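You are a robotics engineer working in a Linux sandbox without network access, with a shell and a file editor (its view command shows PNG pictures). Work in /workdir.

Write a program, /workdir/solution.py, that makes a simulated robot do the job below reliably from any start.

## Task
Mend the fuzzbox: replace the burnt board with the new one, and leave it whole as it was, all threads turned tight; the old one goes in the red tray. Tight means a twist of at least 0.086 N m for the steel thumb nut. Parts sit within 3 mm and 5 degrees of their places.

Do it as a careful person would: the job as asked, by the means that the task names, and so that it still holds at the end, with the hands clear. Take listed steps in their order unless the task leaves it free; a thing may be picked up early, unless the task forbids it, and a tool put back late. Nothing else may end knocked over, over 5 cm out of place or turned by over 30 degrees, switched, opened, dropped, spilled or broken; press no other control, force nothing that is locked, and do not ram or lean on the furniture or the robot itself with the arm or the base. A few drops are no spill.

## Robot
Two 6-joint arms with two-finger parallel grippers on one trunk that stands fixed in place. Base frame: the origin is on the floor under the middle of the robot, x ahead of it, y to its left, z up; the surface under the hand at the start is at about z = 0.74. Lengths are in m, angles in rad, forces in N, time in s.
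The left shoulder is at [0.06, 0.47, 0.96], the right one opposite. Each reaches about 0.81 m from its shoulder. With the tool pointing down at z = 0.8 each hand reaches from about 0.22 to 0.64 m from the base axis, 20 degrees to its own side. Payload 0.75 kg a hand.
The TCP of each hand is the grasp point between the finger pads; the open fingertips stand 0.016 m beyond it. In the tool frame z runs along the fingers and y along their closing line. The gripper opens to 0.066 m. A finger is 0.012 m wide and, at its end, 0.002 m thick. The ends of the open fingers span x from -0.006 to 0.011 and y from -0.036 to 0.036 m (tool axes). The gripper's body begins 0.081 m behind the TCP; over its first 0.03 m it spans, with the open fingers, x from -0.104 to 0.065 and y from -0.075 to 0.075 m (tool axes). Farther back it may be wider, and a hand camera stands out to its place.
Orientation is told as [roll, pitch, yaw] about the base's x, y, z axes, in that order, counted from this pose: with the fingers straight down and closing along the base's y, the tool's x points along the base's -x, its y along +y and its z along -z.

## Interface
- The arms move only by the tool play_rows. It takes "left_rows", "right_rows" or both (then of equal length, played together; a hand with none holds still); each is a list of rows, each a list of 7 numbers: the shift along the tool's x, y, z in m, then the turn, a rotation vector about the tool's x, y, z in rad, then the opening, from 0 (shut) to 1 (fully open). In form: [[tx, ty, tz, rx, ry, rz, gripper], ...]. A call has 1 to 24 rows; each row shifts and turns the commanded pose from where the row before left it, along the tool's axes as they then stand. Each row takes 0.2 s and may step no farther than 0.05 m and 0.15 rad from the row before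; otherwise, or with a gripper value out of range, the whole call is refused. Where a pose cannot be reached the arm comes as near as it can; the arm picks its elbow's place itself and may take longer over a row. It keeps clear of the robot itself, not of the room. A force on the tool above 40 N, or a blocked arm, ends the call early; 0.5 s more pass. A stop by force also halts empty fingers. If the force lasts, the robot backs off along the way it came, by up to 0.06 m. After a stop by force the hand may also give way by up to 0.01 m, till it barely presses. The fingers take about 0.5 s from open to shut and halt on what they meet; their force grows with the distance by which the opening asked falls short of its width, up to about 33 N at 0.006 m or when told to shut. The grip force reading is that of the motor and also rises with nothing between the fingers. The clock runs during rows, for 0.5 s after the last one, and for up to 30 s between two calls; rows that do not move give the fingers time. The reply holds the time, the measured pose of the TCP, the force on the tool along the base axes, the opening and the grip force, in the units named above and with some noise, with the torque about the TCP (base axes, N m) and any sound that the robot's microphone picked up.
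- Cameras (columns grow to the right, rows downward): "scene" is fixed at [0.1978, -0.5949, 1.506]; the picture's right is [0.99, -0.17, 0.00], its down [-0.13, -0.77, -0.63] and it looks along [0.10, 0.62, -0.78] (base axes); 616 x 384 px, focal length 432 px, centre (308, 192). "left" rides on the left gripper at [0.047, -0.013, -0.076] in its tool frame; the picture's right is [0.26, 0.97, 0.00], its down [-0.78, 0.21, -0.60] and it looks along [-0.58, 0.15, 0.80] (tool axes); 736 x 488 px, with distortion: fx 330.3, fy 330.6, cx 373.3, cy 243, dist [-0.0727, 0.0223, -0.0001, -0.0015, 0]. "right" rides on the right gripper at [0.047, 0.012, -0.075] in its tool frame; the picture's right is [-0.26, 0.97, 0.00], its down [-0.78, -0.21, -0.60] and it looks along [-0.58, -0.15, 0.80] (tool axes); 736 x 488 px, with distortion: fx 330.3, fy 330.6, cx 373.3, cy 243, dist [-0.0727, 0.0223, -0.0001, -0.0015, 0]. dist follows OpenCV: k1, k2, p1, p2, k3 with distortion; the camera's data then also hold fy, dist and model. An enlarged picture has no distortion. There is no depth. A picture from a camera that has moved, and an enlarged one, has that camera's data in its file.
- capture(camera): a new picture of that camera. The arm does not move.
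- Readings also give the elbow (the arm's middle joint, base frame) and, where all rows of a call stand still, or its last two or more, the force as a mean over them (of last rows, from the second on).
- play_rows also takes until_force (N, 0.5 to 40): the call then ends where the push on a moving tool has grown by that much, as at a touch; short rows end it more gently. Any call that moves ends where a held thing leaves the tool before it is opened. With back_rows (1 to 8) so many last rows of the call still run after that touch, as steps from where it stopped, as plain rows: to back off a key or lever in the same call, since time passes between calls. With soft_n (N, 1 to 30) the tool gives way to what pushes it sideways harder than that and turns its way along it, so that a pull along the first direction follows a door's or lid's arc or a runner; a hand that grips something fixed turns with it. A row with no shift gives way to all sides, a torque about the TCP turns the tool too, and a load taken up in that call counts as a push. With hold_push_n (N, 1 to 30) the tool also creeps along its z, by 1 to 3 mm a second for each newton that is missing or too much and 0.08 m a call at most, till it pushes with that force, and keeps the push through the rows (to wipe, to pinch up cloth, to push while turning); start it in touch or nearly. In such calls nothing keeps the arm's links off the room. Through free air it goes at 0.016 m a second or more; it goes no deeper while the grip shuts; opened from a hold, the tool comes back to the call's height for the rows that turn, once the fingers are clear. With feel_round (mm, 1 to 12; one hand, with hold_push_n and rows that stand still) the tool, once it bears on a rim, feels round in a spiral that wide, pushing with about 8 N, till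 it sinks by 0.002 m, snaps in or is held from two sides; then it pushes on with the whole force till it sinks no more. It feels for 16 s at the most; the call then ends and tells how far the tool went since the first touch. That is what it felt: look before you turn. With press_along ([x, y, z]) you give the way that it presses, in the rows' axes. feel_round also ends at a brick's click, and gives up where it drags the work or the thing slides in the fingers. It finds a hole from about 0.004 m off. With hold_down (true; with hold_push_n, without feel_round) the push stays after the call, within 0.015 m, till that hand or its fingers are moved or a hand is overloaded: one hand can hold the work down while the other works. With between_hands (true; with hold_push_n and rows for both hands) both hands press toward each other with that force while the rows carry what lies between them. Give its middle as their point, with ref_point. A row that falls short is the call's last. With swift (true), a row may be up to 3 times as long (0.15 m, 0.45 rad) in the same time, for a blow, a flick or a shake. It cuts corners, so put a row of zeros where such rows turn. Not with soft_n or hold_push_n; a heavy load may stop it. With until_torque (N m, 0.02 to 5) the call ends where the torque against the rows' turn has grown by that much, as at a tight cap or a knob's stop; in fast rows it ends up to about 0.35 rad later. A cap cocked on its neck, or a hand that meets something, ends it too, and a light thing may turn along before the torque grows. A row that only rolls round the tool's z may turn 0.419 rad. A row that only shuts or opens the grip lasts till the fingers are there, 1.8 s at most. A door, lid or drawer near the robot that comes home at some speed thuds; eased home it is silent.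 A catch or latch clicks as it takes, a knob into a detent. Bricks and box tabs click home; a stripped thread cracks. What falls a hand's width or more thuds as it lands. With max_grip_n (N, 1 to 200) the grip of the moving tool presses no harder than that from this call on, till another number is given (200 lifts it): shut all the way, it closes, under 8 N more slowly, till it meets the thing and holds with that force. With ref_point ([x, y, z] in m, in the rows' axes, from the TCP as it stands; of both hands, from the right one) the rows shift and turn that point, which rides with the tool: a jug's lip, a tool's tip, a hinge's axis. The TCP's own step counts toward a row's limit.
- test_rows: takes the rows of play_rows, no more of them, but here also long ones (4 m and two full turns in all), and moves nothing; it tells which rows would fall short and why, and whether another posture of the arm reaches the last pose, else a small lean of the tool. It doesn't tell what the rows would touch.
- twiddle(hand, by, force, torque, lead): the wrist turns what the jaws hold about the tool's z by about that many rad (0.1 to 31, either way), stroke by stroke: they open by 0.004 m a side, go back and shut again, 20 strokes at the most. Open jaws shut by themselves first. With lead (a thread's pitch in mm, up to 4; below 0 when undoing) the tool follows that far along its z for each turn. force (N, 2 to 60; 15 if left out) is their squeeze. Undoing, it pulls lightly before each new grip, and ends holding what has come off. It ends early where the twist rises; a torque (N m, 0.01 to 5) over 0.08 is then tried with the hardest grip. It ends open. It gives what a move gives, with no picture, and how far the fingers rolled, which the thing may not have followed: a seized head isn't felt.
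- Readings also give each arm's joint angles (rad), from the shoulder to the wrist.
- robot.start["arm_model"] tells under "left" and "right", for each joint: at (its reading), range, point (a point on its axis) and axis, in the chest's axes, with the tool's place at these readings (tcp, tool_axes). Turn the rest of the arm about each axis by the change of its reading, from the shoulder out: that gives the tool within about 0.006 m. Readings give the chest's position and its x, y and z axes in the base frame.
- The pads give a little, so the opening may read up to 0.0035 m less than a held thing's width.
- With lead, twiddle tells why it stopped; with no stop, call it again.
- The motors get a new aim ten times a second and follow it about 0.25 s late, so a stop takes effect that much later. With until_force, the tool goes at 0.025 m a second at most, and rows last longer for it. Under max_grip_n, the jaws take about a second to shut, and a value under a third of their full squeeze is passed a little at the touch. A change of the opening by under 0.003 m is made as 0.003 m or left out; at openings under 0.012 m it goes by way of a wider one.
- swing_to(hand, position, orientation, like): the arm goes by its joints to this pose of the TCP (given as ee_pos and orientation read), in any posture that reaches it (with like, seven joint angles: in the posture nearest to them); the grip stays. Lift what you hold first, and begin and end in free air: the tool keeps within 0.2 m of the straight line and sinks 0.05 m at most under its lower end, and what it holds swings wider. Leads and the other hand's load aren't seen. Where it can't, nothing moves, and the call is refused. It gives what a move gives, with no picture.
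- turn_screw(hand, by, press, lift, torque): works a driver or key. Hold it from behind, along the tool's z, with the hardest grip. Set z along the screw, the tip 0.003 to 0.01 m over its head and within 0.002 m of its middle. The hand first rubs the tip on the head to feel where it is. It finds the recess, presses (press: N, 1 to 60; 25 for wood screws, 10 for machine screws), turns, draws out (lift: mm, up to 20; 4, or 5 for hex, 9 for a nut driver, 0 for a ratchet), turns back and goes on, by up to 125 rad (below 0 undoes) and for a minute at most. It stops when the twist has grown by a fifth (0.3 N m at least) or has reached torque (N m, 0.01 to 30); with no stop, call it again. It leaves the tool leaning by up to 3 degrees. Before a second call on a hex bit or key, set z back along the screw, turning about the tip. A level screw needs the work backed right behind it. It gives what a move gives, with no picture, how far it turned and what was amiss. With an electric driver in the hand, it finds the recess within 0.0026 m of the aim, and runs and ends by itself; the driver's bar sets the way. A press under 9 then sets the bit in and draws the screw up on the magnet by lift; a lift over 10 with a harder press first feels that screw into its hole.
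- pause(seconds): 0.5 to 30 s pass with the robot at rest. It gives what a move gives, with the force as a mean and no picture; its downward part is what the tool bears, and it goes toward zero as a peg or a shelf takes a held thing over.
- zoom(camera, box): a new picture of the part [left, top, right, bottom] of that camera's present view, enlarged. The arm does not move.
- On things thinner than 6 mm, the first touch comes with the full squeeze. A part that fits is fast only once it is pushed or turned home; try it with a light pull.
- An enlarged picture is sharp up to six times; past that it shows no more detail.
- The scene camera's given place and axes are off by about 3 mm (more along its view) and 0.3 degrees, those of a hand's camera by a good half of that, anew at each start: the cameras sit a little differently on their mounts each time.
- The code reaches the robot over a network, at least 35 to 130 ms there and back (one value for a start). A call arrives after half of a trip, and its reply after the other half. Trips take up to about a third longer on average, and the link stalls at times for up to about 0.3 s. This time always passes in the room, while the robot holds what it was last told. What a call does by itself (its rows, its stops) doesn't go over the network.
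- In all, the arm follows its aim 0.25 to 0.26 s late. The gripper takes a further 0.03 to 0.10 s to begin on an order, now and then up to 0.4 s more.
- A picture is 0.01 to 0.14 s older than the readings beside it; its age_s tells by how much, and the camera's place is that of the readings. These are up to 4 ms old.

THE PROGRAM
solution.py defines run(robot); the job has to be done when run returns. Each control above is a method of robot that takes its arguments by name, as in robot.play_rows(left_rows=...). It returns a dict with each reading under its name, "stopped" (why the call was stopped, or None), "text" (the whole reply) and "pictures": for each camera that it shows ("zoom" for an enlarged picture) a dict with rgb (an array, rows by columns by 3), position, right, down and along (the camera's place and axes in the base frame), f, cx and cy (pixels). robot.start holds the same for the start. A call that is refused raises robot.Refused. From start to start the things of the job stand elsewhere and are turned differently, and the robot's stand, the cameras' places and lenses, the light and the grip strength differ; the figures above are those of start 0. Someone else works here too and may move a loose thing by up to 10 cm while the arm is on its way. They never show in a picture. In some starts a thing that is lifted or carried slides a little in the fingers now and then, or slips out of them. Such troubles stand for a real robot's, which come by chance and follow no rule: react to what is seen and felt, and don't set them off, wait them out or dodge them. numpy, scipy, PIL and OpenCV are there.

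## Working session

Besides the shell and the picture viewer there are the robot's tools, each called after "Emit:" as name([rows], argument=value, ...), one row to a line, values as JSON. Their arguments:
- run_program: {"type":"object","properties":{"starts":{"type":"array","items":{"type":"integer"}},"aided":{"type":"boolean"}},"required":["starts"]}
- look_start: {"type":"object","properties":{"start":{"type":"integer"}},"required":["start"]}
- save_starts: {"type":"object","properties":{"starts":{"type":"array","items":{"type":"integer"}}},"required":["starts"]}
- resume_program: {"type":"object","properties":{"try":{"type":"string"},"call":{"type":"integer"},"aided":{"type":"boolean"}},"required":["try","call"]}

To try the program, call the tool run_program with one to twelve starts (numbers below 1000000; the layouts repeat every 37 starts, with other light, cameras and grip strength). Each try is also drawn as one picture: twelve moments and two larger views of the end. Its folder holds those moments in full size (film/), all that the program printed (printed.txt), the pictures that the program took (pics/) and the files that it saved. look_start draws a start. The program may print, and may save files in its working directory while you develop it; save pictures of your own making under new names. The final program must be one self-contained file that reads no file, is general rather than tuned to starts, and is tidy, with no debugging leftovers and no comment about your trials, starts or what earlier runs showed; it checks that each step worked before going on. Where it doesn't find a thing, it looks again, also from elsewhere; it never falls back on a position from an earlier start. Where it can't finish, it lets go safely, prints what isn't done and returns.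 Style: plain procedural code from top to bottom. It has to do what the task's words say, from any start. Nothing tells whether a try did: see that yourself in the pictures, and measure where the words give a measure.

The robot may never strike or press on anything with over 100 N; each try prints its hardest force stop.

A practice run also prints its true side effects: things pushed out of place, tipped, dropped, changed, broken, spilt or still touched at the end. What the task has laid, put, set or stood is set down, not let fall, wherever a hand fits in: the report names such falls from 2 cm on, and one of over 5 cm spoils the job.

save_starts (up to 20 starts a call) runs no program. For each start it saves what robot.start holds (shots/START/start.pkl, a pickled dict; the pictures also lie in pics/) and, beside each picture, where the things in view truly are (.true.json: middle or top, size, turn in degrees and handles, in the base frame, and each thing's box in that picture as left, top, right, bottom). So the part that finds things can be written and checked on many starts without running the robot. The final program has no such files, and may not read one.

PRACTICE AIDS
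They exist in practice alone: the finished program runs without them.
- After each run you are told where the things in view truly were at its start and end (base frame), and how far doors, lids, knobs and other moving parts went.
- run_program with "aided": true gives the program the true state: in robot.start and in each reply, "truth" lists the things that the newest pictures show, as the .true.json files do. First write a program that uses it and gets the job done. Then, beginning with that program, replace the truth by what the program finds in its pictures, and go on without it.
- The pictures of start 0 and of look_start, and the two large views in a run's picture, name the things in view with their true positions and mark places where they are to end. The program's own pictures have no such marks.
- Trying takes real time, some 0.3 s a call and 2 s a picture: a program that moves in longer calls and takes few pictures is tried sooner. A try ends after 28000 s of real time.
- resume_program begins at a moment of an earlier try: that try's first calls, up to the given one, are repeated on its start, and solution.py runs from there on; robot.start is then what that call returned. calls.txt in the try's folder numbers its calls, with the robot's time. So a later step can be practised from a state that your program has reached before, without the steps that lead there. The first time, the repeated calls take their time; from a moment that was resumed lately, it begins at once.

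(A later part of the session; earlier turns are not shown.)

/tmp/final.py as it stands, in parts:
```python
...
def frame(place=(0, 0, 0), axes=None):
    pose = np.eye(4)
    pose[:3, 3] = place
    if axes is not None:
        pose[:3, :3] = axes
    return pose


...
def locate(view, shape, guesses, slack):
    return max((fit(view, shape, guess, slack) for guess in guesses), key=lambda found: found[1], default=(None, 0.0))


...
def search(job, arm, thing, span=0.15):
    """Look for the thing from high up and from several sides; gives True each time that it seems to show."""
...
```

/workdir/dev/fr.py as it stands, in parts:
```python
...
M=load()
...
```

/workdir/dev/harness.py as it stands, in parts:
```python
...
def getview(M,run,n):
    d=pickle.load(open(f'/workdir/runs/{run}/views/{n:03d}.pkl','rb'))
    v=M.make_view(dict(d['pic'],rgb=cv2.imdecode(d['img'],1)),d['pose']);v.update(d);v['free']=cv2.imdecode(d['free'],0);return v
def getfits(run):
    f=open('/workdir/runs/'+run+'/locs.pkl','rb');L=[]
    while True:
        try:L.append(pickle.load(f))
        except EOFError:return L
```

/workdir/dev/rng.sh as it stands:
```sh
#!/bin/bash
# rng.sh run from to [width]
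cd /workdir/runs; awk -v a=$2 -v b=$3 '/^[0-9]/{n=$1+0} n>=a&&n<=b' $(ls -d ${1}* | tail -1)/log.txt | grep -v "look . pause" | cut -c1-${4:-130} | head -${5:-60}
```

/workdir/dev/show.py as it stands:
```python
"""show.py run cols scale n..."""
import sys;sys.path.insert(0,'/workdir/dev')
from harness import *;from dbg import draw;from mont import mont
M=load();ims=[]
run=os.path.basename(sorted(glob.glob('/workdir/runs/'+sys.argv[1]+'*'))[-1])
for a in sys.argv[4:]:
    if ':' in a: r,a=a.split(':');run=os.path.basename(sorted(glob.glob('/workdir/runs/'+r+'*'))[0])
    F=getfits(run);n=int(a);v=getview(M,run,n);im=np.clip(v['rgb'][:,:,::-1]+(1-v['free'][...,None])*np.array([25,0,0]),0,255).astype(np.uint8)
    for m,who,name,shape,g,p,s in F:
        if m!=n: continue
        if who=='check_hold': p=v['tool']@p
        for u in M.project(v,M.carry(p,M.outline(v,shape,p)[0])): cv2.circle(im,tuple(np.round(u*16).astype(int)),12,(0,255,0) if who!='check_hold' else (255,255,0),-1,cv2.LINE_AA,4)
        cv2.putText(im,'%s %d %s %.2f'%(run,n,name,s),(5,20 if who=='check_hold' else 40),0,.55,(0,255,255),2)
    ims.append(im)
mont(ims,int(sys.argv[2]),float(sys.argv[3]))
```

View /tmp/a.png

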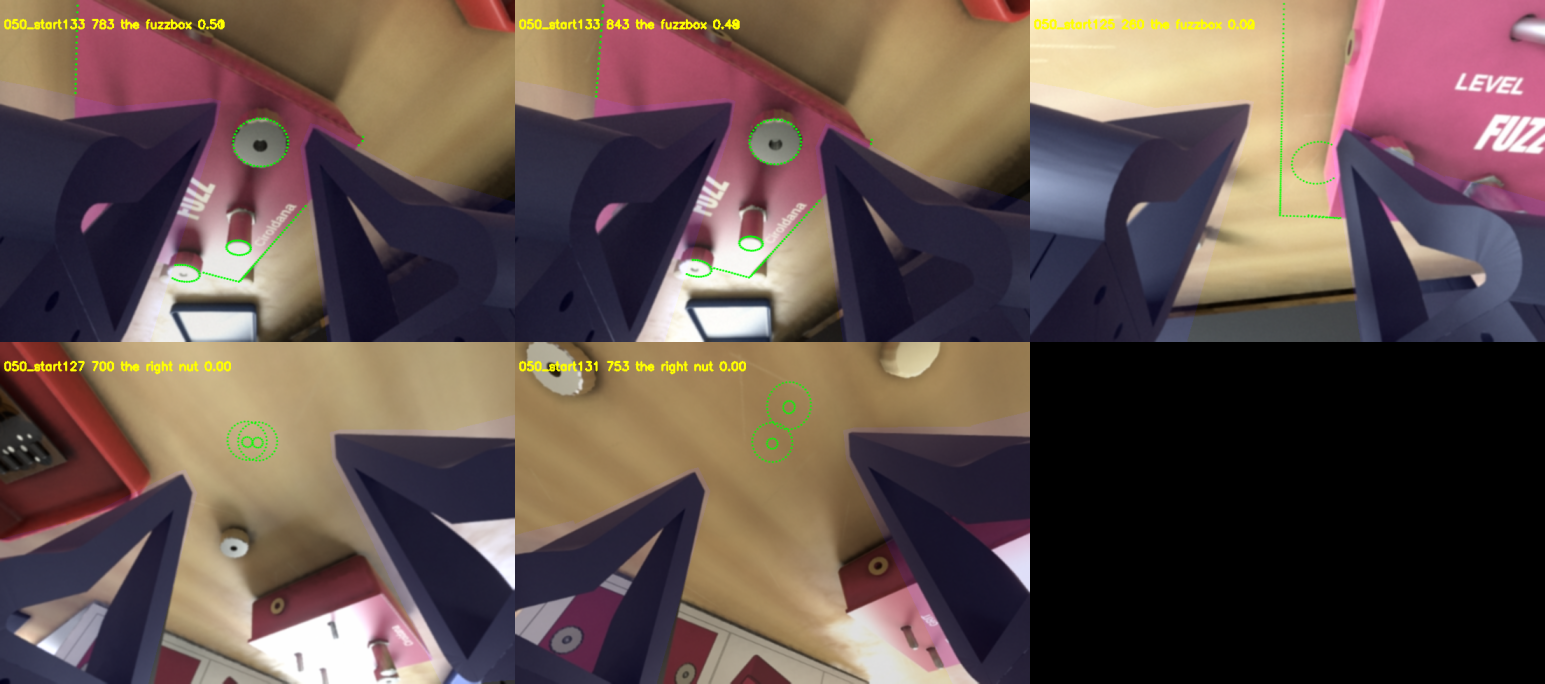

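```bash
cd /workdir/runs; ls -d 0[34]* 050* | sed 's/_.*//' | uniq -c | tr '\n' ' '; cat > /workdir/dev/sup.py <<'E'
import glob,re,collections,sys
import numpy as np
S=collections.defaultdict(list)
for p in sys.argv[1:]:
  for f in sorted(glob.glob('/workdir/runs/'+p+'*/log.txt')):
    L=open(f).read().split('\n');who='';best={}
    for i,l in enumerate(L):
        m=re.match(r'(\d+) \d+s (\w+) ',l)
        if m and m[2]!='look': who=m[2]
        m=re.match(r'  see (\d+) glimpse (.*) sup ([\d.]+)',l)
        if m:
            nxt=next((re.match(r'\d+ \d+s (\w+)',x)[1] for x in L[i:] if re.match(r'\d+ \d+s (\w+)',x)),'')
            k=(m[2].replace('left ','').replace('right ',''),'wind' if who=='wind_back' else 'reach' if nxt=='reach_for' else who,int(m[1]))
            best[k]=max(best.get(k,0),float(m[3]))
    for k,v in best.items(): S[k[:2]].append((v,f.split('/')[3][:3]+':'+f.split('/')[3].split('start')[1],k[2]))
for k,v in sorted(S.items()):
    v.sort();a=np.array([x[0] for x in v])
    print(k,len(v),'p1 %.2f p5 %.2f med %.2f'%tuple(np.percentile(a,[1,5,50])),' '.join('%.2f(%s/%d)'%x for x in v if 0.15<x[0]<0.56)[:520])
E
python3 /workdir/dev/sup.py 04 050
```

```text
      6 030       1 031       1 032       3 033       2 034       6 035      12 036       6 037      12 038       9 039      12 040      12 041       6 042       1 043       1 044       8 045       8 046      12 047       8 048       8 049      12 050 ('burnt board', 'look_from') 118 p1 0.01 p5 0.10 med 0.78 0.16(048:6/616) 0.17(048:6/640) 0.20(048:5/611) 0.22(048:11/579) 0.26(048:11/604) 0.27(048:11/576) 0.27(048:11/601) 0.28(048:4/603) 0.29(048:13/594) 0.29(048:13/625) 0.30(048:10/509) 0.30(048:10/520) 0.30(048:13/615) 0.30(048:13/649) 0.30(048:4/592) 0.32(048:13/628) 0.33(048:13/585) 0.34(048:13/597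) 0.34(048:5/608) 0.35(048:13/652) 0.37(048:4/586) 0.38(048:4/597) 0.39(048:5/620) 0.41(048:10/526) 0.41(048:13/564) 0.43(048:10/515) 0.44(048:13/588) 0.44(048:5/584) 0.46(048:5/614) 0.46(048:9/579) 0.47(048:9/568) 0.48(0
('burnt board', 'reach') 23 p1 0.75 p5 0.78 med 0.93 
('cover', 'look_from') 168 p1 0.00 p5 0.08 med 0.52 0.19(048:6/1092) 0.20(048:5/747) 0.23(049:21/642) 0.24(048:4/1035) 0.25(048:4/962) 0.27(048:11/898) 0.27(048:5/744) 0.28(048:5/798) 0.28(048:5/821) 0.30(048:11/953) 0.30(048:4/929) 0.30(048:4/1008) 0.31(048:6/1089) 0.32(048:4/1005) 0.33(048:4/1047) 0.33(048:4/1059) 0.34(048:4/926) 0.36(048:4/959) 0.36(048:4/974) 0.36(048:4/998) 0.37(048:4/1029) 0.37(048:4/1071) 0.38(048:4/950) 0.39(048:11/919) 0.39(048:4/986) 0.39(048:4/1044) 0.39(048:4/1056) 0.39(048:5/780) 0.39(048:5/783) 0.39(048:5/804) 0.40(048:11/895) 0.40(048
('cover', 'reach') 82 p1 0.52 p5 0.73 med 0.95 0.51(048:10/778) 0.52(048:10/766) 0.54(048:6/1072)
('fuzzbox', 'look_from') 826 p1 0.60 p5 0.66 med 0.86 0.25(050:125/277) 0.48(050:125/274) 0.55(050:132/564)
('fuzzbox', 'reach') 467 p1 0.67 p5 0.72 med 0.86 
('fuzzbox', 'sight_seat') 120 p1 0.70 p5 0.74 med 0.88 
('fuzzbox', 'wind') 1219 p1 0.67 p5 0.73 med 0.81 0.48(050:133/859) 0.49(050:133/799) 0.49(050:133/843) 0.51(050:133/783) 0.52(050:133/815) 0.52(050:133/830)
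('knob', 'look_from') 152 p1 0.00 p5 0.29 med 0.70 0.27(045:21/408) 0.28(045:21/434) 0.30(042:22/376) 0.30(042:22/387) 0.35(045:20/394) 0.35(045:22/382) 0.37(045:24/430) 0.37(045:25/893) 0.38(045:21/460) 0.38(045:22/356) 0.39(045:20/446) 0.39(045:23/379) 0.39(045:25/867) 0.39(045:25/919) 0.40(042:23/371) 0.40(042:24/326) 0.40(045:20/420) 0.40(045:23/431) 0.40(045:24/378) 0.42(042:22/365) 0.42(045:22/408) 0.42(045:24/404) 0.43(042:19/335) 0.43(042:24/337) 0.43(042:24/348) 0.43(045:23/405) 0.44(045:26/563) 0.45(042:19/346) 0.45(045:19/361) 0.46(042:19/324) 0.46(045:2
('knob', 'reach') 103 p1 0.54 p5 0.62 med 0.70 0.54(045:25/655) 0.54(045:26/498)
('new board', 'look_from') 213 p1 0.11 p5 0.16 med 0.90 0.16(048:4/706) 0.16(048:4/724) 0.16(048:4/736) 0.16(048:5/664) 0.16(048:6/692) 0.16(048:9/706) 0.17(048:13/711) 0.17(048:6/695) 0.18(048:3/665) 0.18(048:3/690) 0.18(048:5/689) 0.19(048:3/641) 0.20(048:3/714) 0.20(048:5/667) 0.21(048:5/692) 0.22(048:13/714) 0.24(048:10/707) 0.24(048:11/790) 0.25(048:13/777) 0.25(048:4/727) 0.26(048:10/616) 0.26(048:11/769) 0.26(048:11/839) 0.26(048:6/755) 0.26(048:6/785) 0.26(048:6/816) 0.27(048:11/766) 0.27(048:11/815) 0.27(048:6/840) 0.28(048:11/793) 0.28(048:11/818) 0.28(048:13/
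('new board', 'reach') 57 p1 0.83 p5 0.89 med 0.98 
('nut', 'look_from') 173 p1 0.00 p5 0.05 med 0.76 0.18(045:20/816) 0.20(045:20/842) 0.31(045:22/649) 0.31(045:22/675) 0.33(045:22/701) 0.38(042:21/407) 0.42(045:23/942) 0.43(042:21/424) 0.43(042:24/429) 0.46(042:21/435) 0.46(045:22/493) 0.47(045:23/890) 0.47(045:23/916) 0.47(045:24/541) 0.48(045:25/996) 0.49(042:19/421) 0.49(042:24/459) 0.49(045:19/537) 0.49(045:22/519) 0.49(045:24/567) 0.50(045:24/515)
('nut', 'reach') 167 p1 0.51 p5 0.57 med 0.75 0.51(042:19/402) 0.51(045:24/476) 0.51(045:26/739) 0.53(045:19/563) 0.55(042:19/383) 0.55(042:21/378) 0.55(045:22/545)
('red tray', 'lay_in_tray') 37 p1 0.84 p5 0.89 med 0.92 
('red tray', 'look_from') 114 p1 0.63 p5 0.68 med 0.88 
```

```bash
cd /workdir/dev; ./rng.sh 050_start125 625 800 150 400 | grep "=====\|aim\|over seat\|pushed\|TROUBLE\|see\|fit\|down" | head -90
```

```text
  see 628 glimpse fuzzbox sup 0.63 at [355.6  17.9 783.9] d [-4.7  0.1 -0.6  0.1  0.   0.2]
  see 628 glimpse fuzzbox sup 0.62 at [355.4  17.8 784.1] d [-4.9  0.  -0.4  0.1  0.   0.4]
aim the new board [-0.2  0.5 10.6  3.5  4.2  2.5] [ 0.1 -1.3  0. ]
   over seat 5.3 [ 0.6 -0.9  5.3 -3.9  0.5 -2. ]
   pushed 5.3 [ 0.7 -0.8  5.3 -3.9  0.  -3.6]
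  fit 638 check_hold sup 0.80 d [ 0.3 -0.   0.1  0.   1.1  0. ]
  see 641 glimpse fuzzbox sup 0.64 at [355.4  18.2 784.2] d [-4.9  0.4 -0.3  0.1  0.   0.3]
  see 641 glimpse fuzzbox sup 0.64 at [355.2  18.  784.3] d [-5.1  0.2 -0.1  0.1  0.   0.3]
aim the new board [-1.1  0.9  9.9  2.7  3.9  1.4] [0.9 1.2 0. ]
   over seat -0.1 [-0.1 -0.1 -0.1  0.1  0.5  0.9]
===== 10 put_on the cover
  see 656 glimpse fuzzbox sup 0.66 at [360.2  18.9 785. ] d [-0.1  1.1  0.5  0.1  0.4 -0. ]
  see 656 glimpse fuzzbox sup 0.67 at [360.2  19.  785. ] d [-0.1  1.1  0.5  0.1  0.4 -0. ]
  see 659 glimpse fuzzbox sup 0.78 at [360.1  18.1 784.7] d [-0.1 -0.8 -0.2  0.1  0.3 -0. ]
  see 659 glimpse fuzzbox sup 0.84 at [361.3  22.  784.7] d [ 1.1  3.1 -0.2  0.1  0.3 -0. ]
  see 662 glimpse cover sup 0.89 at [481.3 511.9 743.7] d [-1.2 -0.   0.7 -0.1  0.2  0.4]
  see 665 glimpse cover sup 0.95 at [481.7 511.4 743.8] d [ 0.3 -0.6 -0.   0.1 -0.   0. ]
  fit 675 check_hold sup 0.89 d [ 0.8  0.5 -1.2 -0.2 -0.  -0. ]
  see 678 glimpse fuzzbox sup 0.64 at [355.2  18.1 783.8] d [-5.  -0.1 -0.9  0.  -0.   0.3]
  see 678 glimpse fuzzbox sup 0.64 at [355.1  17.6 784.2] d [-5.1 -0.5 -0.5 -0.   0.   0.1]
aim the cover [ 0.2  2.  18.7  5.6  3.1  6.1] [0. 0. 0.]
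   over seat 13.8 [  0.8  -2.3  13.5 -13.2  -7.7   3.8]
   pushed 13.7 [  0.8  -2.4  13.4 -13.1  -7.9   2.2]
  fit 688 check_hold sup 0.87 d [ 1.   0.  -0.4 -0.1  0.7 -1.3]
  see 691 glimpse fuzzbox sup 0.62 at [355.   18.3 783.9] d [-5.1  0.2 -0.9 -0.  -0.   0.3]
  see 691 glimpse fuzzbox sup 0.62 at [354.8  18.3 784.1] d [-5.3  0.1 -0.7  0.   0.   0.4]
aim the cover [ 0.3  0.1 20.  -0.7 -0.6 -1.2] [-0.7  0.6  0. ]
   over seat 13.9 [  1.   -2.   13.6 -13.   -8.9   4.8]
   pushed 13.8 [  0.9  -2.   13.5 -13.   -8.9   4.8]
  fit 701 check_hold sup 0.87 d [ 0.9 -0.  -0.2 -0.   0.8 -1.2]
  see 704 glimpse fuzzbox sup 0.63 at [355.1  17.9 784.1] d [-5.  -0.2 -0.6 -0.  -0.   0.3]
  see 704 glimpse fuzzbox sup 0.64 at [355.   17.9 784.2] d [-5.1 -0.2 -0.5 -0.   0.   0.4]
aim the cover [-0.3  0.3 19.  -0.7  1.9  1.5] [ 0.1 -1.3  0. ]
   over seat 13.8 [  1.7  -3.7  13.4 -19.   -9.2   0.5]
   pushed 13.7 [  1.5  -3.7  13.4 -18.4  -7.3  -0.2]
  fit 714 check_hold sup 0.85 d [ 1.9 -0.1 -0.5 -0.1  1.1 -2.9]
  see 717 glimpse fuzzbox sup 0.65 at [355.   18.4 784.2] d [-5.1  0.2 -0.5  0.  -0.   0.3]
  see 717 glimpse fuzzbox sup 0.65 at [354.8  18.2 784.4] d [-5.3  0.1 -0.3  0.   0.   0.3]
aim the cover [-1.1 -0.7 20.   2.7  1.1 -1.5] [0.9 1.2 0. ]
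   over seat 13.9 [  0.5  -5.2  13.5 -19.5  -8.9  -8.6]
   pushed 13.8 [  0.4  -5.1  13.4 -19.9  -9.   -8.7]
  fit 727 check_hold sup 0.85 d [ 2.4 -0.2 -0.6 -0.1  1.3 -3.4]
  see 730 glimpse fuzzbox sup 0.65 at [355.3  18.1 784. ] d [-4.8 -0.1 -0.7 -0.  -0.   0.3]
  see 730 glimpse fuzzbox sup 0.66 at [355.1  18.  784.2] d [-5.  -0.2 -0.5 -0.   0.   0.3]
aim the cover [-1.5  0.  18.3  5.5  0.7 -6.1] [-1.8 -0.3  0. ]
   over seat 13.7 [  1.2  -5.9  13.3 -25.7  -8.4  -0.8]
   pushed 13.5 [  1.1  -5.8  13.2 -26.1  -6.4   1.1]
  fit 740 check_hold sup 0.85 d [ 0.8 -0.  -0.9 -0.1  1.8 -0.6]
  see 743 glimpse fuzzbox sup 0.63 at [355.2  18.1 784. ] d [-4.9 -0.  -0.8 -0.  -0.   0.1]
  see 743 glimpse fuzzbox sup 0.64 at [355.   18.  784.2] d [-5.2 -0.2 -0.5 -0.   0.   0.2]
aim the cover [-0.6  1.5 18.5  7.3  4.4 -1.3] [ 1.7 -1.1  0. ]
   over seat 14.1 [ 2.  -2.4 13.8 -9.9 -8.6  1.5]
   pushed 14.1 [ 2.  -2.4 13.8 -9.9 -8.6  1.5]
TROUBLE put_on the cover does not go onto its seat
754 1068s set_down l [353.2 299.9 805.8] F [ 6 -5 -5] Tz 0.06 w 12.2/33
755 1073s set_down l [447.9 485.6 797.6] F [-8  0  1] Tz 0.04 w 12.2/33
  fit 757 check_hold sup 0.87 d [-0.9  0.2  0.3  0.   0.7  0.5]
758 1076s set_down l [449.5 487.3 783.1] F [ 1 -1  2] Tz 0.04 w 12.2/33
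759 1077s set_down l [447.5 487.  769. ] F [2 0 1] Tz 0.03 w 12.2/33
760 1078s set_down l [446.7 486.8 764.4] F [1 0 6] Tz -0.02 w 12.2/34
down the cover [ 1.8 -0.3  1.2 -3.6 -6.7  0.1]
  see 768 glimpse fuzzbox sup 0.63 at [360.1  19.1 784.9] d [0.  0.9 0.2 0.1 0.4 0. ]
  see 768 glimpse fuzzbox sup 0.72 at [360.9  21.6 783.1] d [ 0.8  3.4 -1.7 -0.1  0.2  0.2]
  see 771 glimpse fuzzbox sup 0.83 at [361.2  22.1 784.6] d [ 0.3  0.5  1.5  0.1  0.3 -0.2]
  see 774 glimpse cover sup 0.86 at [481.8 511.  743.7] d [-1.6 -0.1 -0.1 -0.1  0.2  0. ]
  see 777 glimpse cover sup 0.94 at [482.3 510.2 744. ] d [ 0.4 -0.8  0.2  0.1 -0.1 -0. ]
  fit 787 check_hold sup 0.89 d [1.  0.3 4.3 0.2 0.1 0.2]
  see 790 glimpse fuzzbox sup 0.63 at [358.3  19.4 781.7] d [-2.9 -2.7 -2.8  0.   0.  -0.1]
  see 790 glimpse fuzzbox sup 0.60 at [355.4  18.  784. ] d [-5.7 -4.1 -0.5  0.  -0.  -0. ]
aim the cover [-1.5  0.4 18.4  2.8  3.6  0.1] [0. 0. 0.]
   over seat -0.4 [ 0.4 -0.3 -0.3  1.9  0.4 -5.8]
===== 11 put_on the left nut
```

```bash
cd /workdir/dev; ./rng.sh 050_start125 480 600 150 400 | grep "=====\|fuzzbox" | head -40; python3 show.py 050_start125 2 1.0 656 659 678 768
```

```text
===== 6 take_off_cover the cover
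  see 507 glimpse fuzzbox sup 0.90 at [362.2  19.5 783.2] d [ 1.7  0.1 -0.5 -0.  -0.1  0.1]
  see 510 glimpse fuzzbox sup 0.96 at [362.2  19.3 783.6] d [ 0.  -0.2  0.3  0.1 -0.1 -0.1]
===== 7 take_out_board the burnt board
  see 531 glimpse fuzzbox sup 0.65 at [360.1  20.4 783.2] d [-2.1  1.1 -0.4 -0.   0.1 -0.4]
  see 531 glimpse fuzzbox sup 0.65 at [360.1  20.4 783.2] d [-2.1  1.1 -0.4 -0.   0.1 -0.4]
  see 543 glimpse fuzzbox sup 0.76 at [360.6  19.7 784.3] d [ 0.5 -0.7  1.2 -0.1  0.3  0. ]
  see 543 glimpse fuzzbox sup 0.76 at [360.6  19.6 784.3] d [ 0.5 -0.7  1.2 -0.   0.3  0. ]
===== 8 put_in_tray the burnt board
===== 9 plug_in the new board
  see 580 glimpse fuzzbox sup 0.58 at [360.5  19.1 784.4] d [-0.1 -0.6  0.1  0.1  0.3  0.1]
  see 580 glimpse fuzzbox sup 0.66 at [360.7  20.3 781.3] d [ 0.1  0.6 -3.1  0.2  0.1  0. ]
  see 583 glimpse fuzzbox sup 0.75 at [360.3  17.8 784.5] d [-0.2 -1.3  0.1  0.2  0.4 -0.1]
  see 583 glimpse fuzzbox sup 0.79 at [361.5  21.8 784.5] d [ 1.1  2.7  0.1  0.2  0.4 -0.1]
```

View /tmp/a.png

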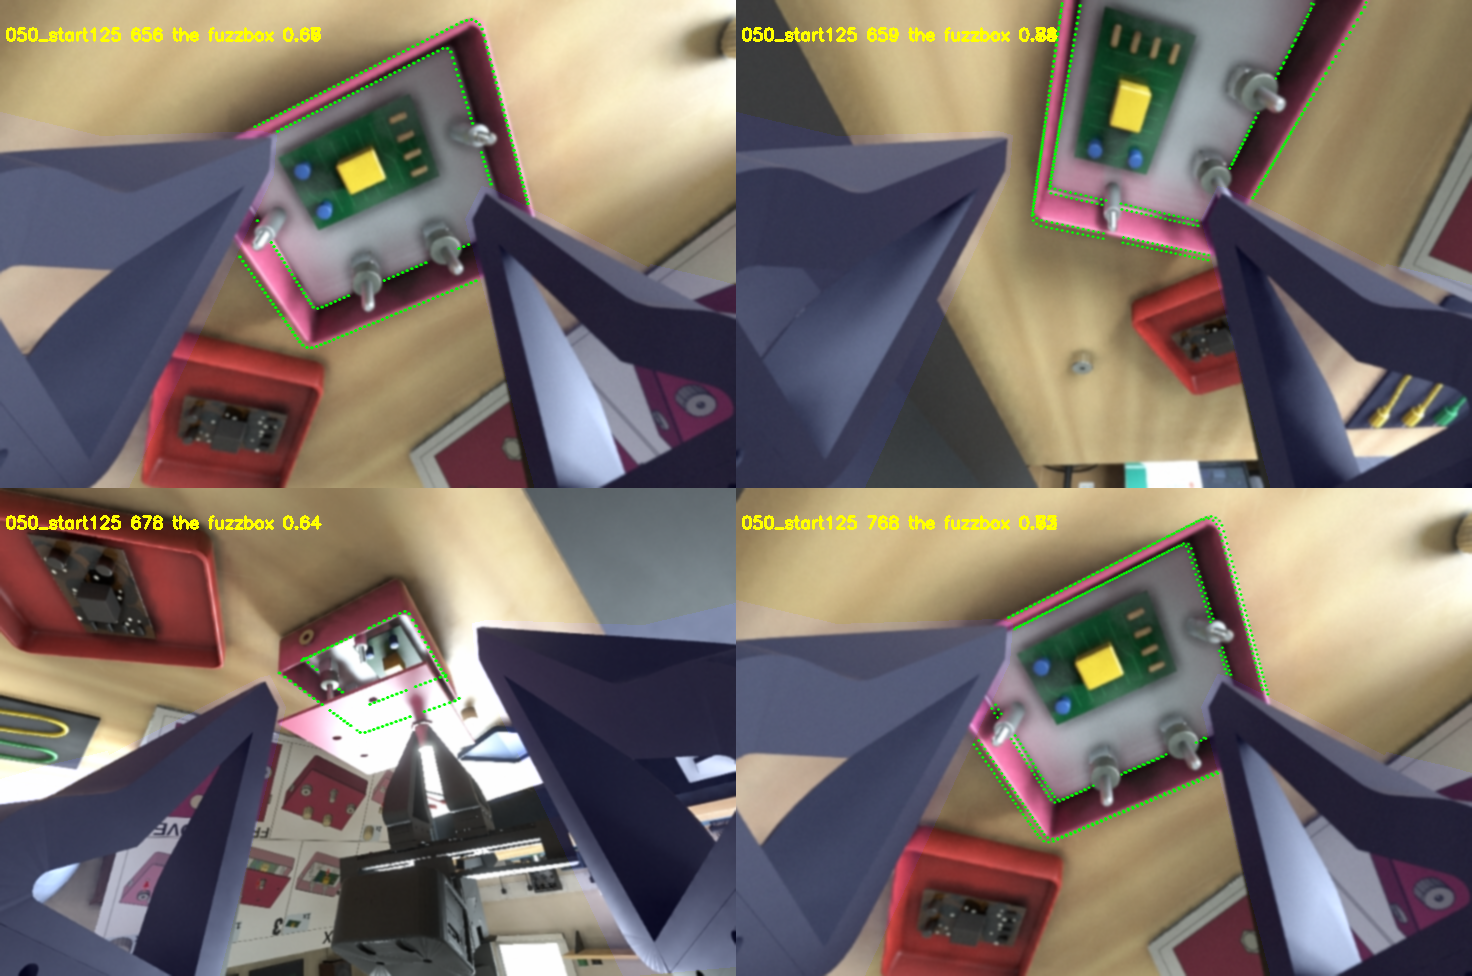

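```bash
cd /workdir/dev; sed -n 85,125p harness.py; cat fr.py; cat > ms.py <<'E'
from fr import *
import glob,re
globals().update({k:v for k,v in M.__dict__.items() if k[:2]!='__'})
slack=[0.003, 0.003, 0.002, 0.004, 0.004, 0.05]
for d in sorted(sum([glob.glob('/workdir/runs/'+p+'*') for p in sys.argv[1:]],[])):
    run=os.path.basename(d);L=open(d+'/log.txt').read()
    F=getfits(run)
    for step in (9,10):
        m=re.search(r'===== %d .*?(?======|\Z)'%step,L,re.S)
        if not m: continue
        T=m[0];ns=[]
        for x in re.findall(r'see (\d+) glimpse (\w+)',T):
            if x[1]!='fuzzbox': break
            if int(x[0]) not in ns: ns.append(int(x[0]))
        tries=len(re.findall('^aim',T,re.M));out=[]
        for n in ns[-2:]:
            f=[f for f in F if f[0]==n];g=f[0][4];v=getview(M,run,n)
            p0,s0=f[0][5],f[0][6]
            if len(f)>1 and f[1][6]>s0+0.08: p0,s0=f[1][5],f[1][6]
            g=g if np.ndim(g)==2 else g[0]
            p,s=locate(v,CASE,[g@frame(0.003*w) for w in (0*X,X,-X,Y,-Y)],slack)
            out.append('%.2f>%.2f %s'%(s0,s,((p-p0)[:3,3]*1e3).round(1)))
            big=norm((p-p0)[:2,3])>0.0008
        if tries>1 or big: print(run,step,'tries',tries,' | '.join(out),flush=True)
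E
timeout 550 python3 ms.py 040 041 050
```

```text
                for t in s.truth:
                    if 'centre' in t and not any(k in t['name'] for k in('plug','lead','mat')):
                        L=s.known.setdefault(t['name'],[]);c=np.array(t['centre'])
                        if c[2]<0.775 and all(np.linalg.norm(c-o)>0.006 for o in L): L.append(c);s.note('   truth',t['name'],t['centre'],t.get('yaw'),t.get('tilt'))
            if r.get('pictures'): s.pic=dict(list(r['pictures'].values())[0]);s.rgb=np.asarray(s.pic.pop('rgb'),np.uint8)
            h=getattr(sys._getframe(1).f_locals.get('arm'),'name','left')
            if 'clock' in r:
                fr=sys._getframe(1)
                while fr.f_code.co_name in('play2','play','move','travel','descend','bear','grip','roll'): fr=fr.f_back
                s.note(s.n,'%.0fs'%r['clock'],fr.f_code.co_name,h[0],*([name] if name!='play_rows' else []),*['%s=%s'%(a,b) for a,b in k.items() if 'rows' not in a and a not in('hand','position','like','orientation')],(np.array(r[h+'_ee_pos'])*1e3).round(1),'F',np.round(r[h+'_contact_force']).astype(int),'Tz',r[h+'_wrist_torque'][2],'w %.1f/%.0f'%(r[h+'_gripper_width']*1e3,r[h+'_gripper_force']),*[l for l in r['text'].split('\n') if not STD.match(l)],*(['STOP'] if r['stopped'] else []))
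            elif name=='test_rows': s.note(s.n,name,r['text'])
            return r
        return call
    def save(s,tag,state): pickle.dump((s.n,state),open('ck_%s.pkl'%tag,'wb'))
    def tell(s,*keys):
        for t in s.truth or []:
            if any(k in t['name'] for k in keys) and 'centre' in t: s.note('   truth',t['name'],t['centre'],t.get('size'),t.get('yaw'),t.get('tilt'))
def getview(M,run,n):
    d=pickle.load(open(f'/workdir/runs/{run}/views/{n:03d}.pkl','rb'))
    v=M.make_view(dict(d['pic'],rgb=cv2.imdecode(d['img'],1)),d['pose']);v.update(d);v['free']=cv2.imdecode(d['free'],0);return v
def getfits(run):
    f=open('/workdir/runs/'+run+'/locs.pkl','rb');L=[]
    while True:
        try:L.append(pickle.load(f))
        except EOFError:return L
import sys;sys.path.insert(0,'/workdir/dev')
from harness import *
M=load()
def plays(run):
    f=open('/workdir/runs/'+run+'/plays.pkl','rb');L=[]
    while True:
        try:L.append(pickle.load(f))
        except EOFError:return L
040_start67 10 tries 2 0.79>0.80 [-0. -0. -0.] | 0.90>0.90 [0. 0. 0.]
040_start68 9 tries 3 0.78>0.78 [ 0. -0.  0.] | 0.88>0.88 [-0. -0. -0.]
040_start76 9 tries 5 0.87>0.88 [-0. -0.  0.] | 0.80>0.80 [0. 0. 0.]
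040_start82 9 tries 5 0.90>0.90 [ 0.  0. -0.] | 0.83>0.83 [0. 0. 0.]Traceback (most recent call last):
  File "/workdir/dev/ms.py", line 6, in <module>
    run=os.path.basename(d);L=open(d+'/log.txt').read()
                              ~~~~^^^^^^^^^^^^^^
FileNotFoundError: [Errno 2] No such file or directory: '/workdir/runs/041_start100/log.txt'
```

```bash
cd /workdir/dev; ls -d ../runs/03[6-9]*/log.txt ../runs/04*/log.txt | cut -d/ -f3 | cut -c1-3 | uniq -c | tr '\n' ' '; timeout 550 python3 ms.py 050 038 039; for s in 68 76 82; do echo "# $s"; awk '/^===== 9/{p=1} /^===== 10/{p=0} p' ../runs/040_start$s/log.txt | grep "aim\|over seat\|see\|fit" | cut -c1-110 | uniq | head -30; done
```

```text
     12 036       6 037      12 038       9 039      12 040       6 042       1 043       1 044       8 045       8 046       8 048       8 049 # 68
  see 542 glimpse fuzzbox sup 0.78 at [396.3  48.2 782.8] d [ 0.5  2.3 -0.8 -0.2  0.2  0.3]
  see 545 glimpse fuzzbox sup 0.88 at [396.8  48.5 783.8] d [ 0.5  0.3  1.   0.   0.  -0.1]
  see 548 glimpse new board sup 0.94 at [378.4 388.6 743. ] d [-0.4 -0.2 -0.1 -0.1  0.1 -0.1]
  see 551 glimpse new board sup 0.98 at [378.6 388.5 743.4] d [ 0.3 -0.1  0.4 -0.   0.1 -0. ]
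  fit 560 check_hold sup 0.87 d [-0.3  0.2  0.5 -0.  -0.5 -0.2]
  see 563 glimpse fuzzbox sup 0.77 at [395.3  45.5 781.6] d [-1.5 -3.  -2.2  0.3  0.   0.2]
  see 563 glimpse fuzzbox sup 0.78 at [394.7  44.3 782.8] d [-2.1 -4.2 -1.   0.2  0.   0.1]
aim the new board [ 0.4 -0.6 11.7 -2.5 -3.5 -1.5] [0. 0. 0.]
   over seat 5.8 [ 0.4 -0.2  5.8 -4.1 -4.6 -4.5]
  fit 573 check_hold sup 0.89 d [-0.1 -0.   0.1  0.  -0.   0.1]
  see 576 glimpse fuzzbox sup 0.80 at [395.5  45.5 781.7] d [-1.3 -3.  -2.   0.3  0.   0.2]
aim the new board [ 0.4 -0.1 12.2 -1.2 -2.1 -0.6] [-0.7  0.6  0. ]
   over seat 5.7 [ 0.1  0.5  5.7 -0.8 -1.8  2.2]
  fit 586 check_hold sup 0.86 d [ 0.   0.   0.1  0.   0.2 -0. ]
  see 589 glimpse fuzzbox sup 0.79 at [395.2  45.3 781.8] d [-1.6 -3.2 -2.   0.3  0.   0.1]
aim the new board [ 0.1 -0.6 11.5 -3.1 -0.7 -1.9] [ 0.1 -1.3  0. ]
   over seat 0.2 [-0.6 -0.6  0.2 -0.9  1.9  2. ]
# 76
  see 542 glimpse fuzzbox sup 0.87 at [402.6 -24.2 782.6] d [ 0.9  0.6 -0.9  0.  -0.   0. ]
  see 545 glimpse fuzzbox sup 0.80 at [402.5 -24.1 783.1] d [-0.   0.1  0.5  0.  -0.  -0.2]
  see 548 glimpse new board sup 0.88 at [364.4 285.9 742.7] d [ 1.1  0.5 -0.3  0.1  0.1 -0.4]
  see 551 glimpse new board sup 0.92 at [365.1 284.6 743.1] d [ 0.6 -1.2  0.4  0.   0.1 -0. ]
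  fit 560 check_hold sup 0.77 d [-0.3 -0.2  0.4 -0.  -0.2 -0. ]
  see 563 glimpse fuzzbox sup 0.61 at [400.  -25.7 783.8] d [-2.5 -1.6  0.7  0.1 -0.   0.7]
  see 563 glimpse fuzzbox sup 0.68 at [398.3 -26.2 785. ] d [-4.2 -2.1  1.8  0.1 -0.   0.9]
aim the new board [  -0.9    1.9   13.3 -120.   -74.4  -23.5] [0. 0. 0.]
   over seat 5.8 [  -1.1   -0.1    6.  -126.1  -82.6  -22.2]
  fit 573 check_hold sup 0.84 d [ 1.4  0.3 -1.7 -0.1  1.5 -0.4]
  see 576 glimpse fuzzbox sup 0.70 at [398.6 -25.5 785. ] d [-3.9 -1.3  1.9  0.2 -0.1  1.3]
  see 576 glimpse fuzzbox sup 0.71 at [398.5 -25.7 785.2] d [-4.  -1.6  2.   0.2 -0.1  1.1]
aim the new board [  -2.1    2.4   10.9 -102.5  -61.3  -16.1] [-0.7  0.6  0. ]
   over seat 7.7 [  -0.6   -0.4    7.9 -111.8  -71.3  -20.4]
  fit 586 check_hold sup 0.90 d [ 0.4 -0.1 -0.1  0.   1.  -0.1]
  see 589 glimpse fuzzbox sup 0.68 at [398.1 -25.3 784.9] d [-4.4 -1.1  1.8  0.2 -0.1  1.4]
  see 589 glimpse fuzzbox sup 0.71 at [397.9 -25.7 785.1] d [-4.6 -1.5  2.   0.2 -0.1  1. ]
aim the new board [  -0.7    1.1   12.8 -101.3  -60.1  -16.3] [ 0.1 -1.3  0. ]
   over seat 7.2 [  -1.7    1.4    7.4 -103.8  -67.8  -19.6]
  fit 599 check_hold sup 0.88 d [ 0.2 -0.   0.1  0.   1.   0.1]
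  see 602 glimpse fuzzbox sup 0.67 at [398.3 -25.3 784.9] d [-4.2 -1.2  1.8  0.2 -0.1  1.4]
  see 602 glimpse fuzzbox sup 0.70 at [398.1 -25.7 785.2] d [-4.4 -1.6  2.   0.2 -0.1  1.2]
aim the new board [ -1.2   2.5  10.3 -77.  -50.1 -13.4] [0.9 1.2 0. ]
   over seat 8.3 [   1.2   -2.1    8.5 -102.5  -63.2  -14.2]
  fit 612 check_hold sup 0.88 d [ 0.1 -0.2  0.2  0.   0.8  0.3]
  see 615 glimpse fuzzbox sup 0.69 at [398.7 -25.8 784.7] d [-3.9 -1.7  1.5  0.2 -0.1  1.4]
  see 615 glimpse fuzzbox sup 0.73 at [398.9 -26.3 784.6] d [-3.7 -2.1  1.5  0.1 -0.1  0.9]
aim the new board [ -1.6   2.9  12.3 -71.7 -42.8  -8.3] [-1.8 -0.3  0. ]
   over seat 3.9 [  0.1  -0.1   4.1 -81.1 -51.2  -8.2]
# 82
  see 489 glimpse fuzzbox sup 0.90 at [404.6  42.7 782.7] d [ 0.3  1.4 -1.  -0.1  0.2  0.3]
  see 492 glimpse fuzzbox sup 0.83 at [404.6  42.6 783.4] d [-0.  -0.1  0.7  0.1 -0.  -0.3]
  see 495 glimpse new board sup 0.96 at [485.9 329.4 743.9] d [ 0.1  0.   0.1 -0.   0.1 -0. ]
  see 498 glimpse new board sup 0.94 at [486.2 329.2 744.2] d [ 0.2 -0.2  0.3 -0.   0.2 -0. ]
  fit 507 check_hold sup 0.83 d [-0.4 -0.2  0.4  0.1  0.5 -0.3]
  see 510 glimpse fuzzbox sup 0.78 at [401.1  39.5 785.6] d [-3.5 -3.1  2.2  0.1 -0.1  0.7]
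aim the new board [ 1.3  0.3  9.7  0.2 -3.   6.3] [0. 0. 0.]
   over seat 6.0 [ 1.7 -0.4  6.  -3.2 -3.  -2.2]
  fit 520 check_hold sup 0.83 d [ 0.2  0.  -0.   0.1  0.7 -0.2]
  see 523 glimpse fuzzbox sup 0.78 at [401.2  39.3 785.6] d [-3.4 -3.3  2.2  0.1 -0.1  0.5]
  see 523 glimpse fuzzbox sup 0.76 at [400.6  39.  786. ] d [-4.  -3.6  2.6  0.1 -0.1  0.5]
aim the new board [ 0.6 -0.3 11.8 -0.3 -3.2  4.4] [-0.7  0.6  0. ]
   over seat 6.2 [ 0.7  0.   6.2 -1.8  0.1  2.9]
  fit 533 check_hold sup 0.81 d [ 0.2 -0.  -0.1  0.1  0.6 -0.1]
  see 536 glimpse fuzzbox sup 0.78 at [401.1  39.  785.7] d [-3.5 -3.5  2.3  0.1 -0.1  0.6]
  see 536 glimpse fuzzbox sup 0.77 at [400.6  38.7 786.1] d [-4.  -3.9  2.7  0.1 -0.1  0.6]
aim the new board [ 0.5 -0.2  9.4 -0.  -0.7  0.5] [ 0.1 -1.3  0. ]
   over seat 5.9 [ 1.1 -1.4  5.9 -5.3 -7.9  4.5]
  fit 546 check_hold sup 0.83 d [ 0.2  0.1 -0.1 -0.   0.6 -0. ]
  see 549 glimpse fuzzbox sup 0.81 at [401.3  39.1 785.3] d [-3.3 -3.4  2.   0.1 -0.1  0.5]
aim the new board [ 0.3  1.2  9.6  5.2  0.8 -0.1] [0.9 1.2 0. ]
   over seat 6.2 [ 1.1 -0.6  6.2 -3.6 -3.6  1.3]
  fit 559 check_hold sup 0.81 d [ 0.2 -0.1  0.1  0.1  0.7  0.1]
  see 562 glimpse fuzzbox sup 0.79 at [401.1  39.3 785.5] d [-3.5 -3.3  2.1  0.1 -0.1  0.3]
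aim the new board [-0.4  0.  10.9  3.4  3.2 -1.1] [-1.8 -0.3  0. ]
   over seat 1.1 [ 0.8 -1.   1.1 -6.5 -5.8  5. ]Traceback (most recent call last):
  File "/workdir/dev/ms.py", line 24, in <module>
    if tries>1 or big: print(run,step,'tries',tries,' | '.join(out),flush=True)
                  ^^^
NameError: name 'big' is not defined. Did you mean: 'bin'?
```

```bash
cd /workdir/dev; awk '/^===== 9/{p=1} /^===== 10/{p=0} p' ../runs/050_start124/log.txt | cut -c1-120 | head -8; for d in ../runs/050*; do echo "$d $(awk '/^=====/{s=$2} /^aim/{c[s]++} END{print c[9],c[10],c[11],c[13],c[15],c[16]}' $d/log.txt)"; done
```

```text
===== 9 plug_in the new board
570 890s rest r [ 302.4 -255.1  887. ] F [ 1  0 -4] Tz 0.05 w 65.8/0
571 892s swing r swing_to [ 304.3 -377.8  969.7] F [6 3 2] Tz -0.07 w 65.8/0
572 896s look_from l [357.9  27.9 847.1] F [-1  2  2] Tz 0.14 w 66.1/0
573 897s look l pause seconds=0.5 [358.   27.6 846.8] F [ 1 -1  2] Tz 0.1 w 66.1/0
  see 574 glimpse fuzzbox sup 0.86 at [379.    6.4 783. ] d [-0.   1.7 -1.4 -0.1  0.   0. ]
575 900s look_from l [360.5  12.1 832. ] F [ 0 -2  3] Tz 0.09 w 66.1/0
576 901s look l pause seconds=0.5 [360.5  12.  831.4] F [ 0 -1  2] Tz 0.01 w 66.1/0
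../runs/050_start124 3 1 1 1 1 1
../runs/050_start125 4 7 1 1 1 1
../runs/050_start126 1 1 1 3 1 2
../runs/050_start127 1 1 1 3 1 1
../runs/050_start128 2 1 2 1 2 1
../runs/050_start129 2 1 2 1 1 1
../runs/050_start130 1 1 1 1 1 1
../runs/050_start131 1 1 1 1 1 1
../runs/050_start132 2 1 1 1 1 2
../runs/050_start133 1 1 1 1 1 1
../runs/050_start134 1 1 1 2 1 2
../runs/050_start135 1 1 1 2 1 1
```

```bash
cd /workdir/dev; timeout 400 python3 ms.py 050; cat > off.py <<'E'
import glob,re,sys,numpy as np
np.set_printoptions(precision=1,suppress=True)
for name in ('new board','cover','nut','knob'):
  A=[]
  for f in sorted(glob.glob('/workdir/runs/040*/log.txt')+glob.glob('/workdir/runs/050*/log.txt')):
    L=open(f).read()
    for m in re.finditer(r'^aim the (?:left |right )?%s \[(.*?)\] \[(.*?)\]\n\d+ \S+ \S+ (.).*\n   over seat (\S+) \[(.*?)\]'%name,L,re.M):
        aim,off,res=[np.array(m[k].split(),float) for k in (1,2,5)]
        A.append(np.r_[float(m[4]),off[:2],res[:2],aim[:2],m[3]=='l'])
  A=np.array(A);ok=A[:,0]<(4.5 if name!='knob' else 7)
  for side in (1,0):
    s=A[:,7]==side
    if (s&ok).any(): print(name,'LR'[1-side],'tries',s.sum(),'ok',(ok&s).sum(),'seat mean',(A[ok&s,1:3]+A[ok&s,3:5]).mean(0),'sd',(A[ok&s,1:3]+A[ok&s,3:5]).std(0),'| failed at',(A[~ok&s,1:3]+A[~ok&s,3:5]).round(1).tolist()[:22])
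E
python3 off.py
```

```text
050_start124 9 tries 3 0.86>0.86 [0. 0. 0.] | 0.92>0.93 [-0.  -0.1 -0. ]
050_start125 9 tries 4 0.58>0.73 [ 0.7  2.2 -1.1] | 0.75>0.79 [ 1.3  4.  -0. ]
050_start125 10 tries 7 0.66>0.67 [-0. -0.  0.] | 0.78>0.84 [ 1.2  3.9 -0. ]
050_start128 9 tries 2 0.95>0.95 [0. 0. 0.] | 0.95>0.95 [-0.  -0.1 -0. ]
050_start129 9 tries 2 0.90>0.90 [-0. -0.  0.] | 0.89>0.90 [0.  0.1 0. ]
050_start132 9 tries 2 0.93>0.94 [ 0. -0.  0.] | 0.95>0.95 [0. 0. 0.]
new board L tries 30 ok 15 seat mean [-0.1 -0.8] sd [0.6 0.9] | failed at [[-0.6, 1.1], [-1.3, 0.2], [-1.6, 0.1], [2.1, -0.9], [0.0, 0.6], [1.2, -2.7], [2.0, 0.6], [1.3, 0.2], [0.6, 0.3], [-0.8, -1.4], [0.0, -0.2], [0.7, -2.2], [2.1, -1.7], [0.3, -1.8], [0.3, -2.7]]
cover L tries 31 ok 24 seat mean [-0.  -0.4] sd [0.5 0.4] | failed at [[0.0, -1.6], [0.8, -2.3], [0.3, -1.4], [1.8, -5.0], [1.4, -4.0], [-0.6, -6.2], [3.7, -3.5]]
nut L tries 28 ok 24 seat mean [-0.  -0.2] sd [0.5 0.4] | failed at [[1.1, -1.7], [0.6, 0.1], [-0.3, -1.7], [2.2, -2.0]]
nut R tries 33 ok 23 seat mean [-0.  0.] sd [0.4 0.5] | failed at [[1.4, 2.4], [0.3, 1.3], [-0.8, 1.4], [1.4, 1.3], [0.8, 1.2], [1.0, 2.0], [1.7, 0.5], [1.2, 1.7], [0.6, 3.1], [-0.4, 1.7]]
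knob L tries 26 ok 25 seat mean [ 0.  -0.5] sd [0.4 0.4] | failed at [[1.9, -0.3]]
knob R tries 32 ok 19 seat mean [0.1 0. ] sd [0.4 0.6] | failed at [[2.9, 4.2], [0.7, 2.7], [2.7, 4.1], [2.6, 4.0], [0.6, -0.4], [2.5, 3.4], [2.1, 1.6], [0.6, -0.2], [2.6, 1.3], [0.8, 0.2], [2.3, 4.3], [1.9, 1.8], [0.3, 0.1]]
```

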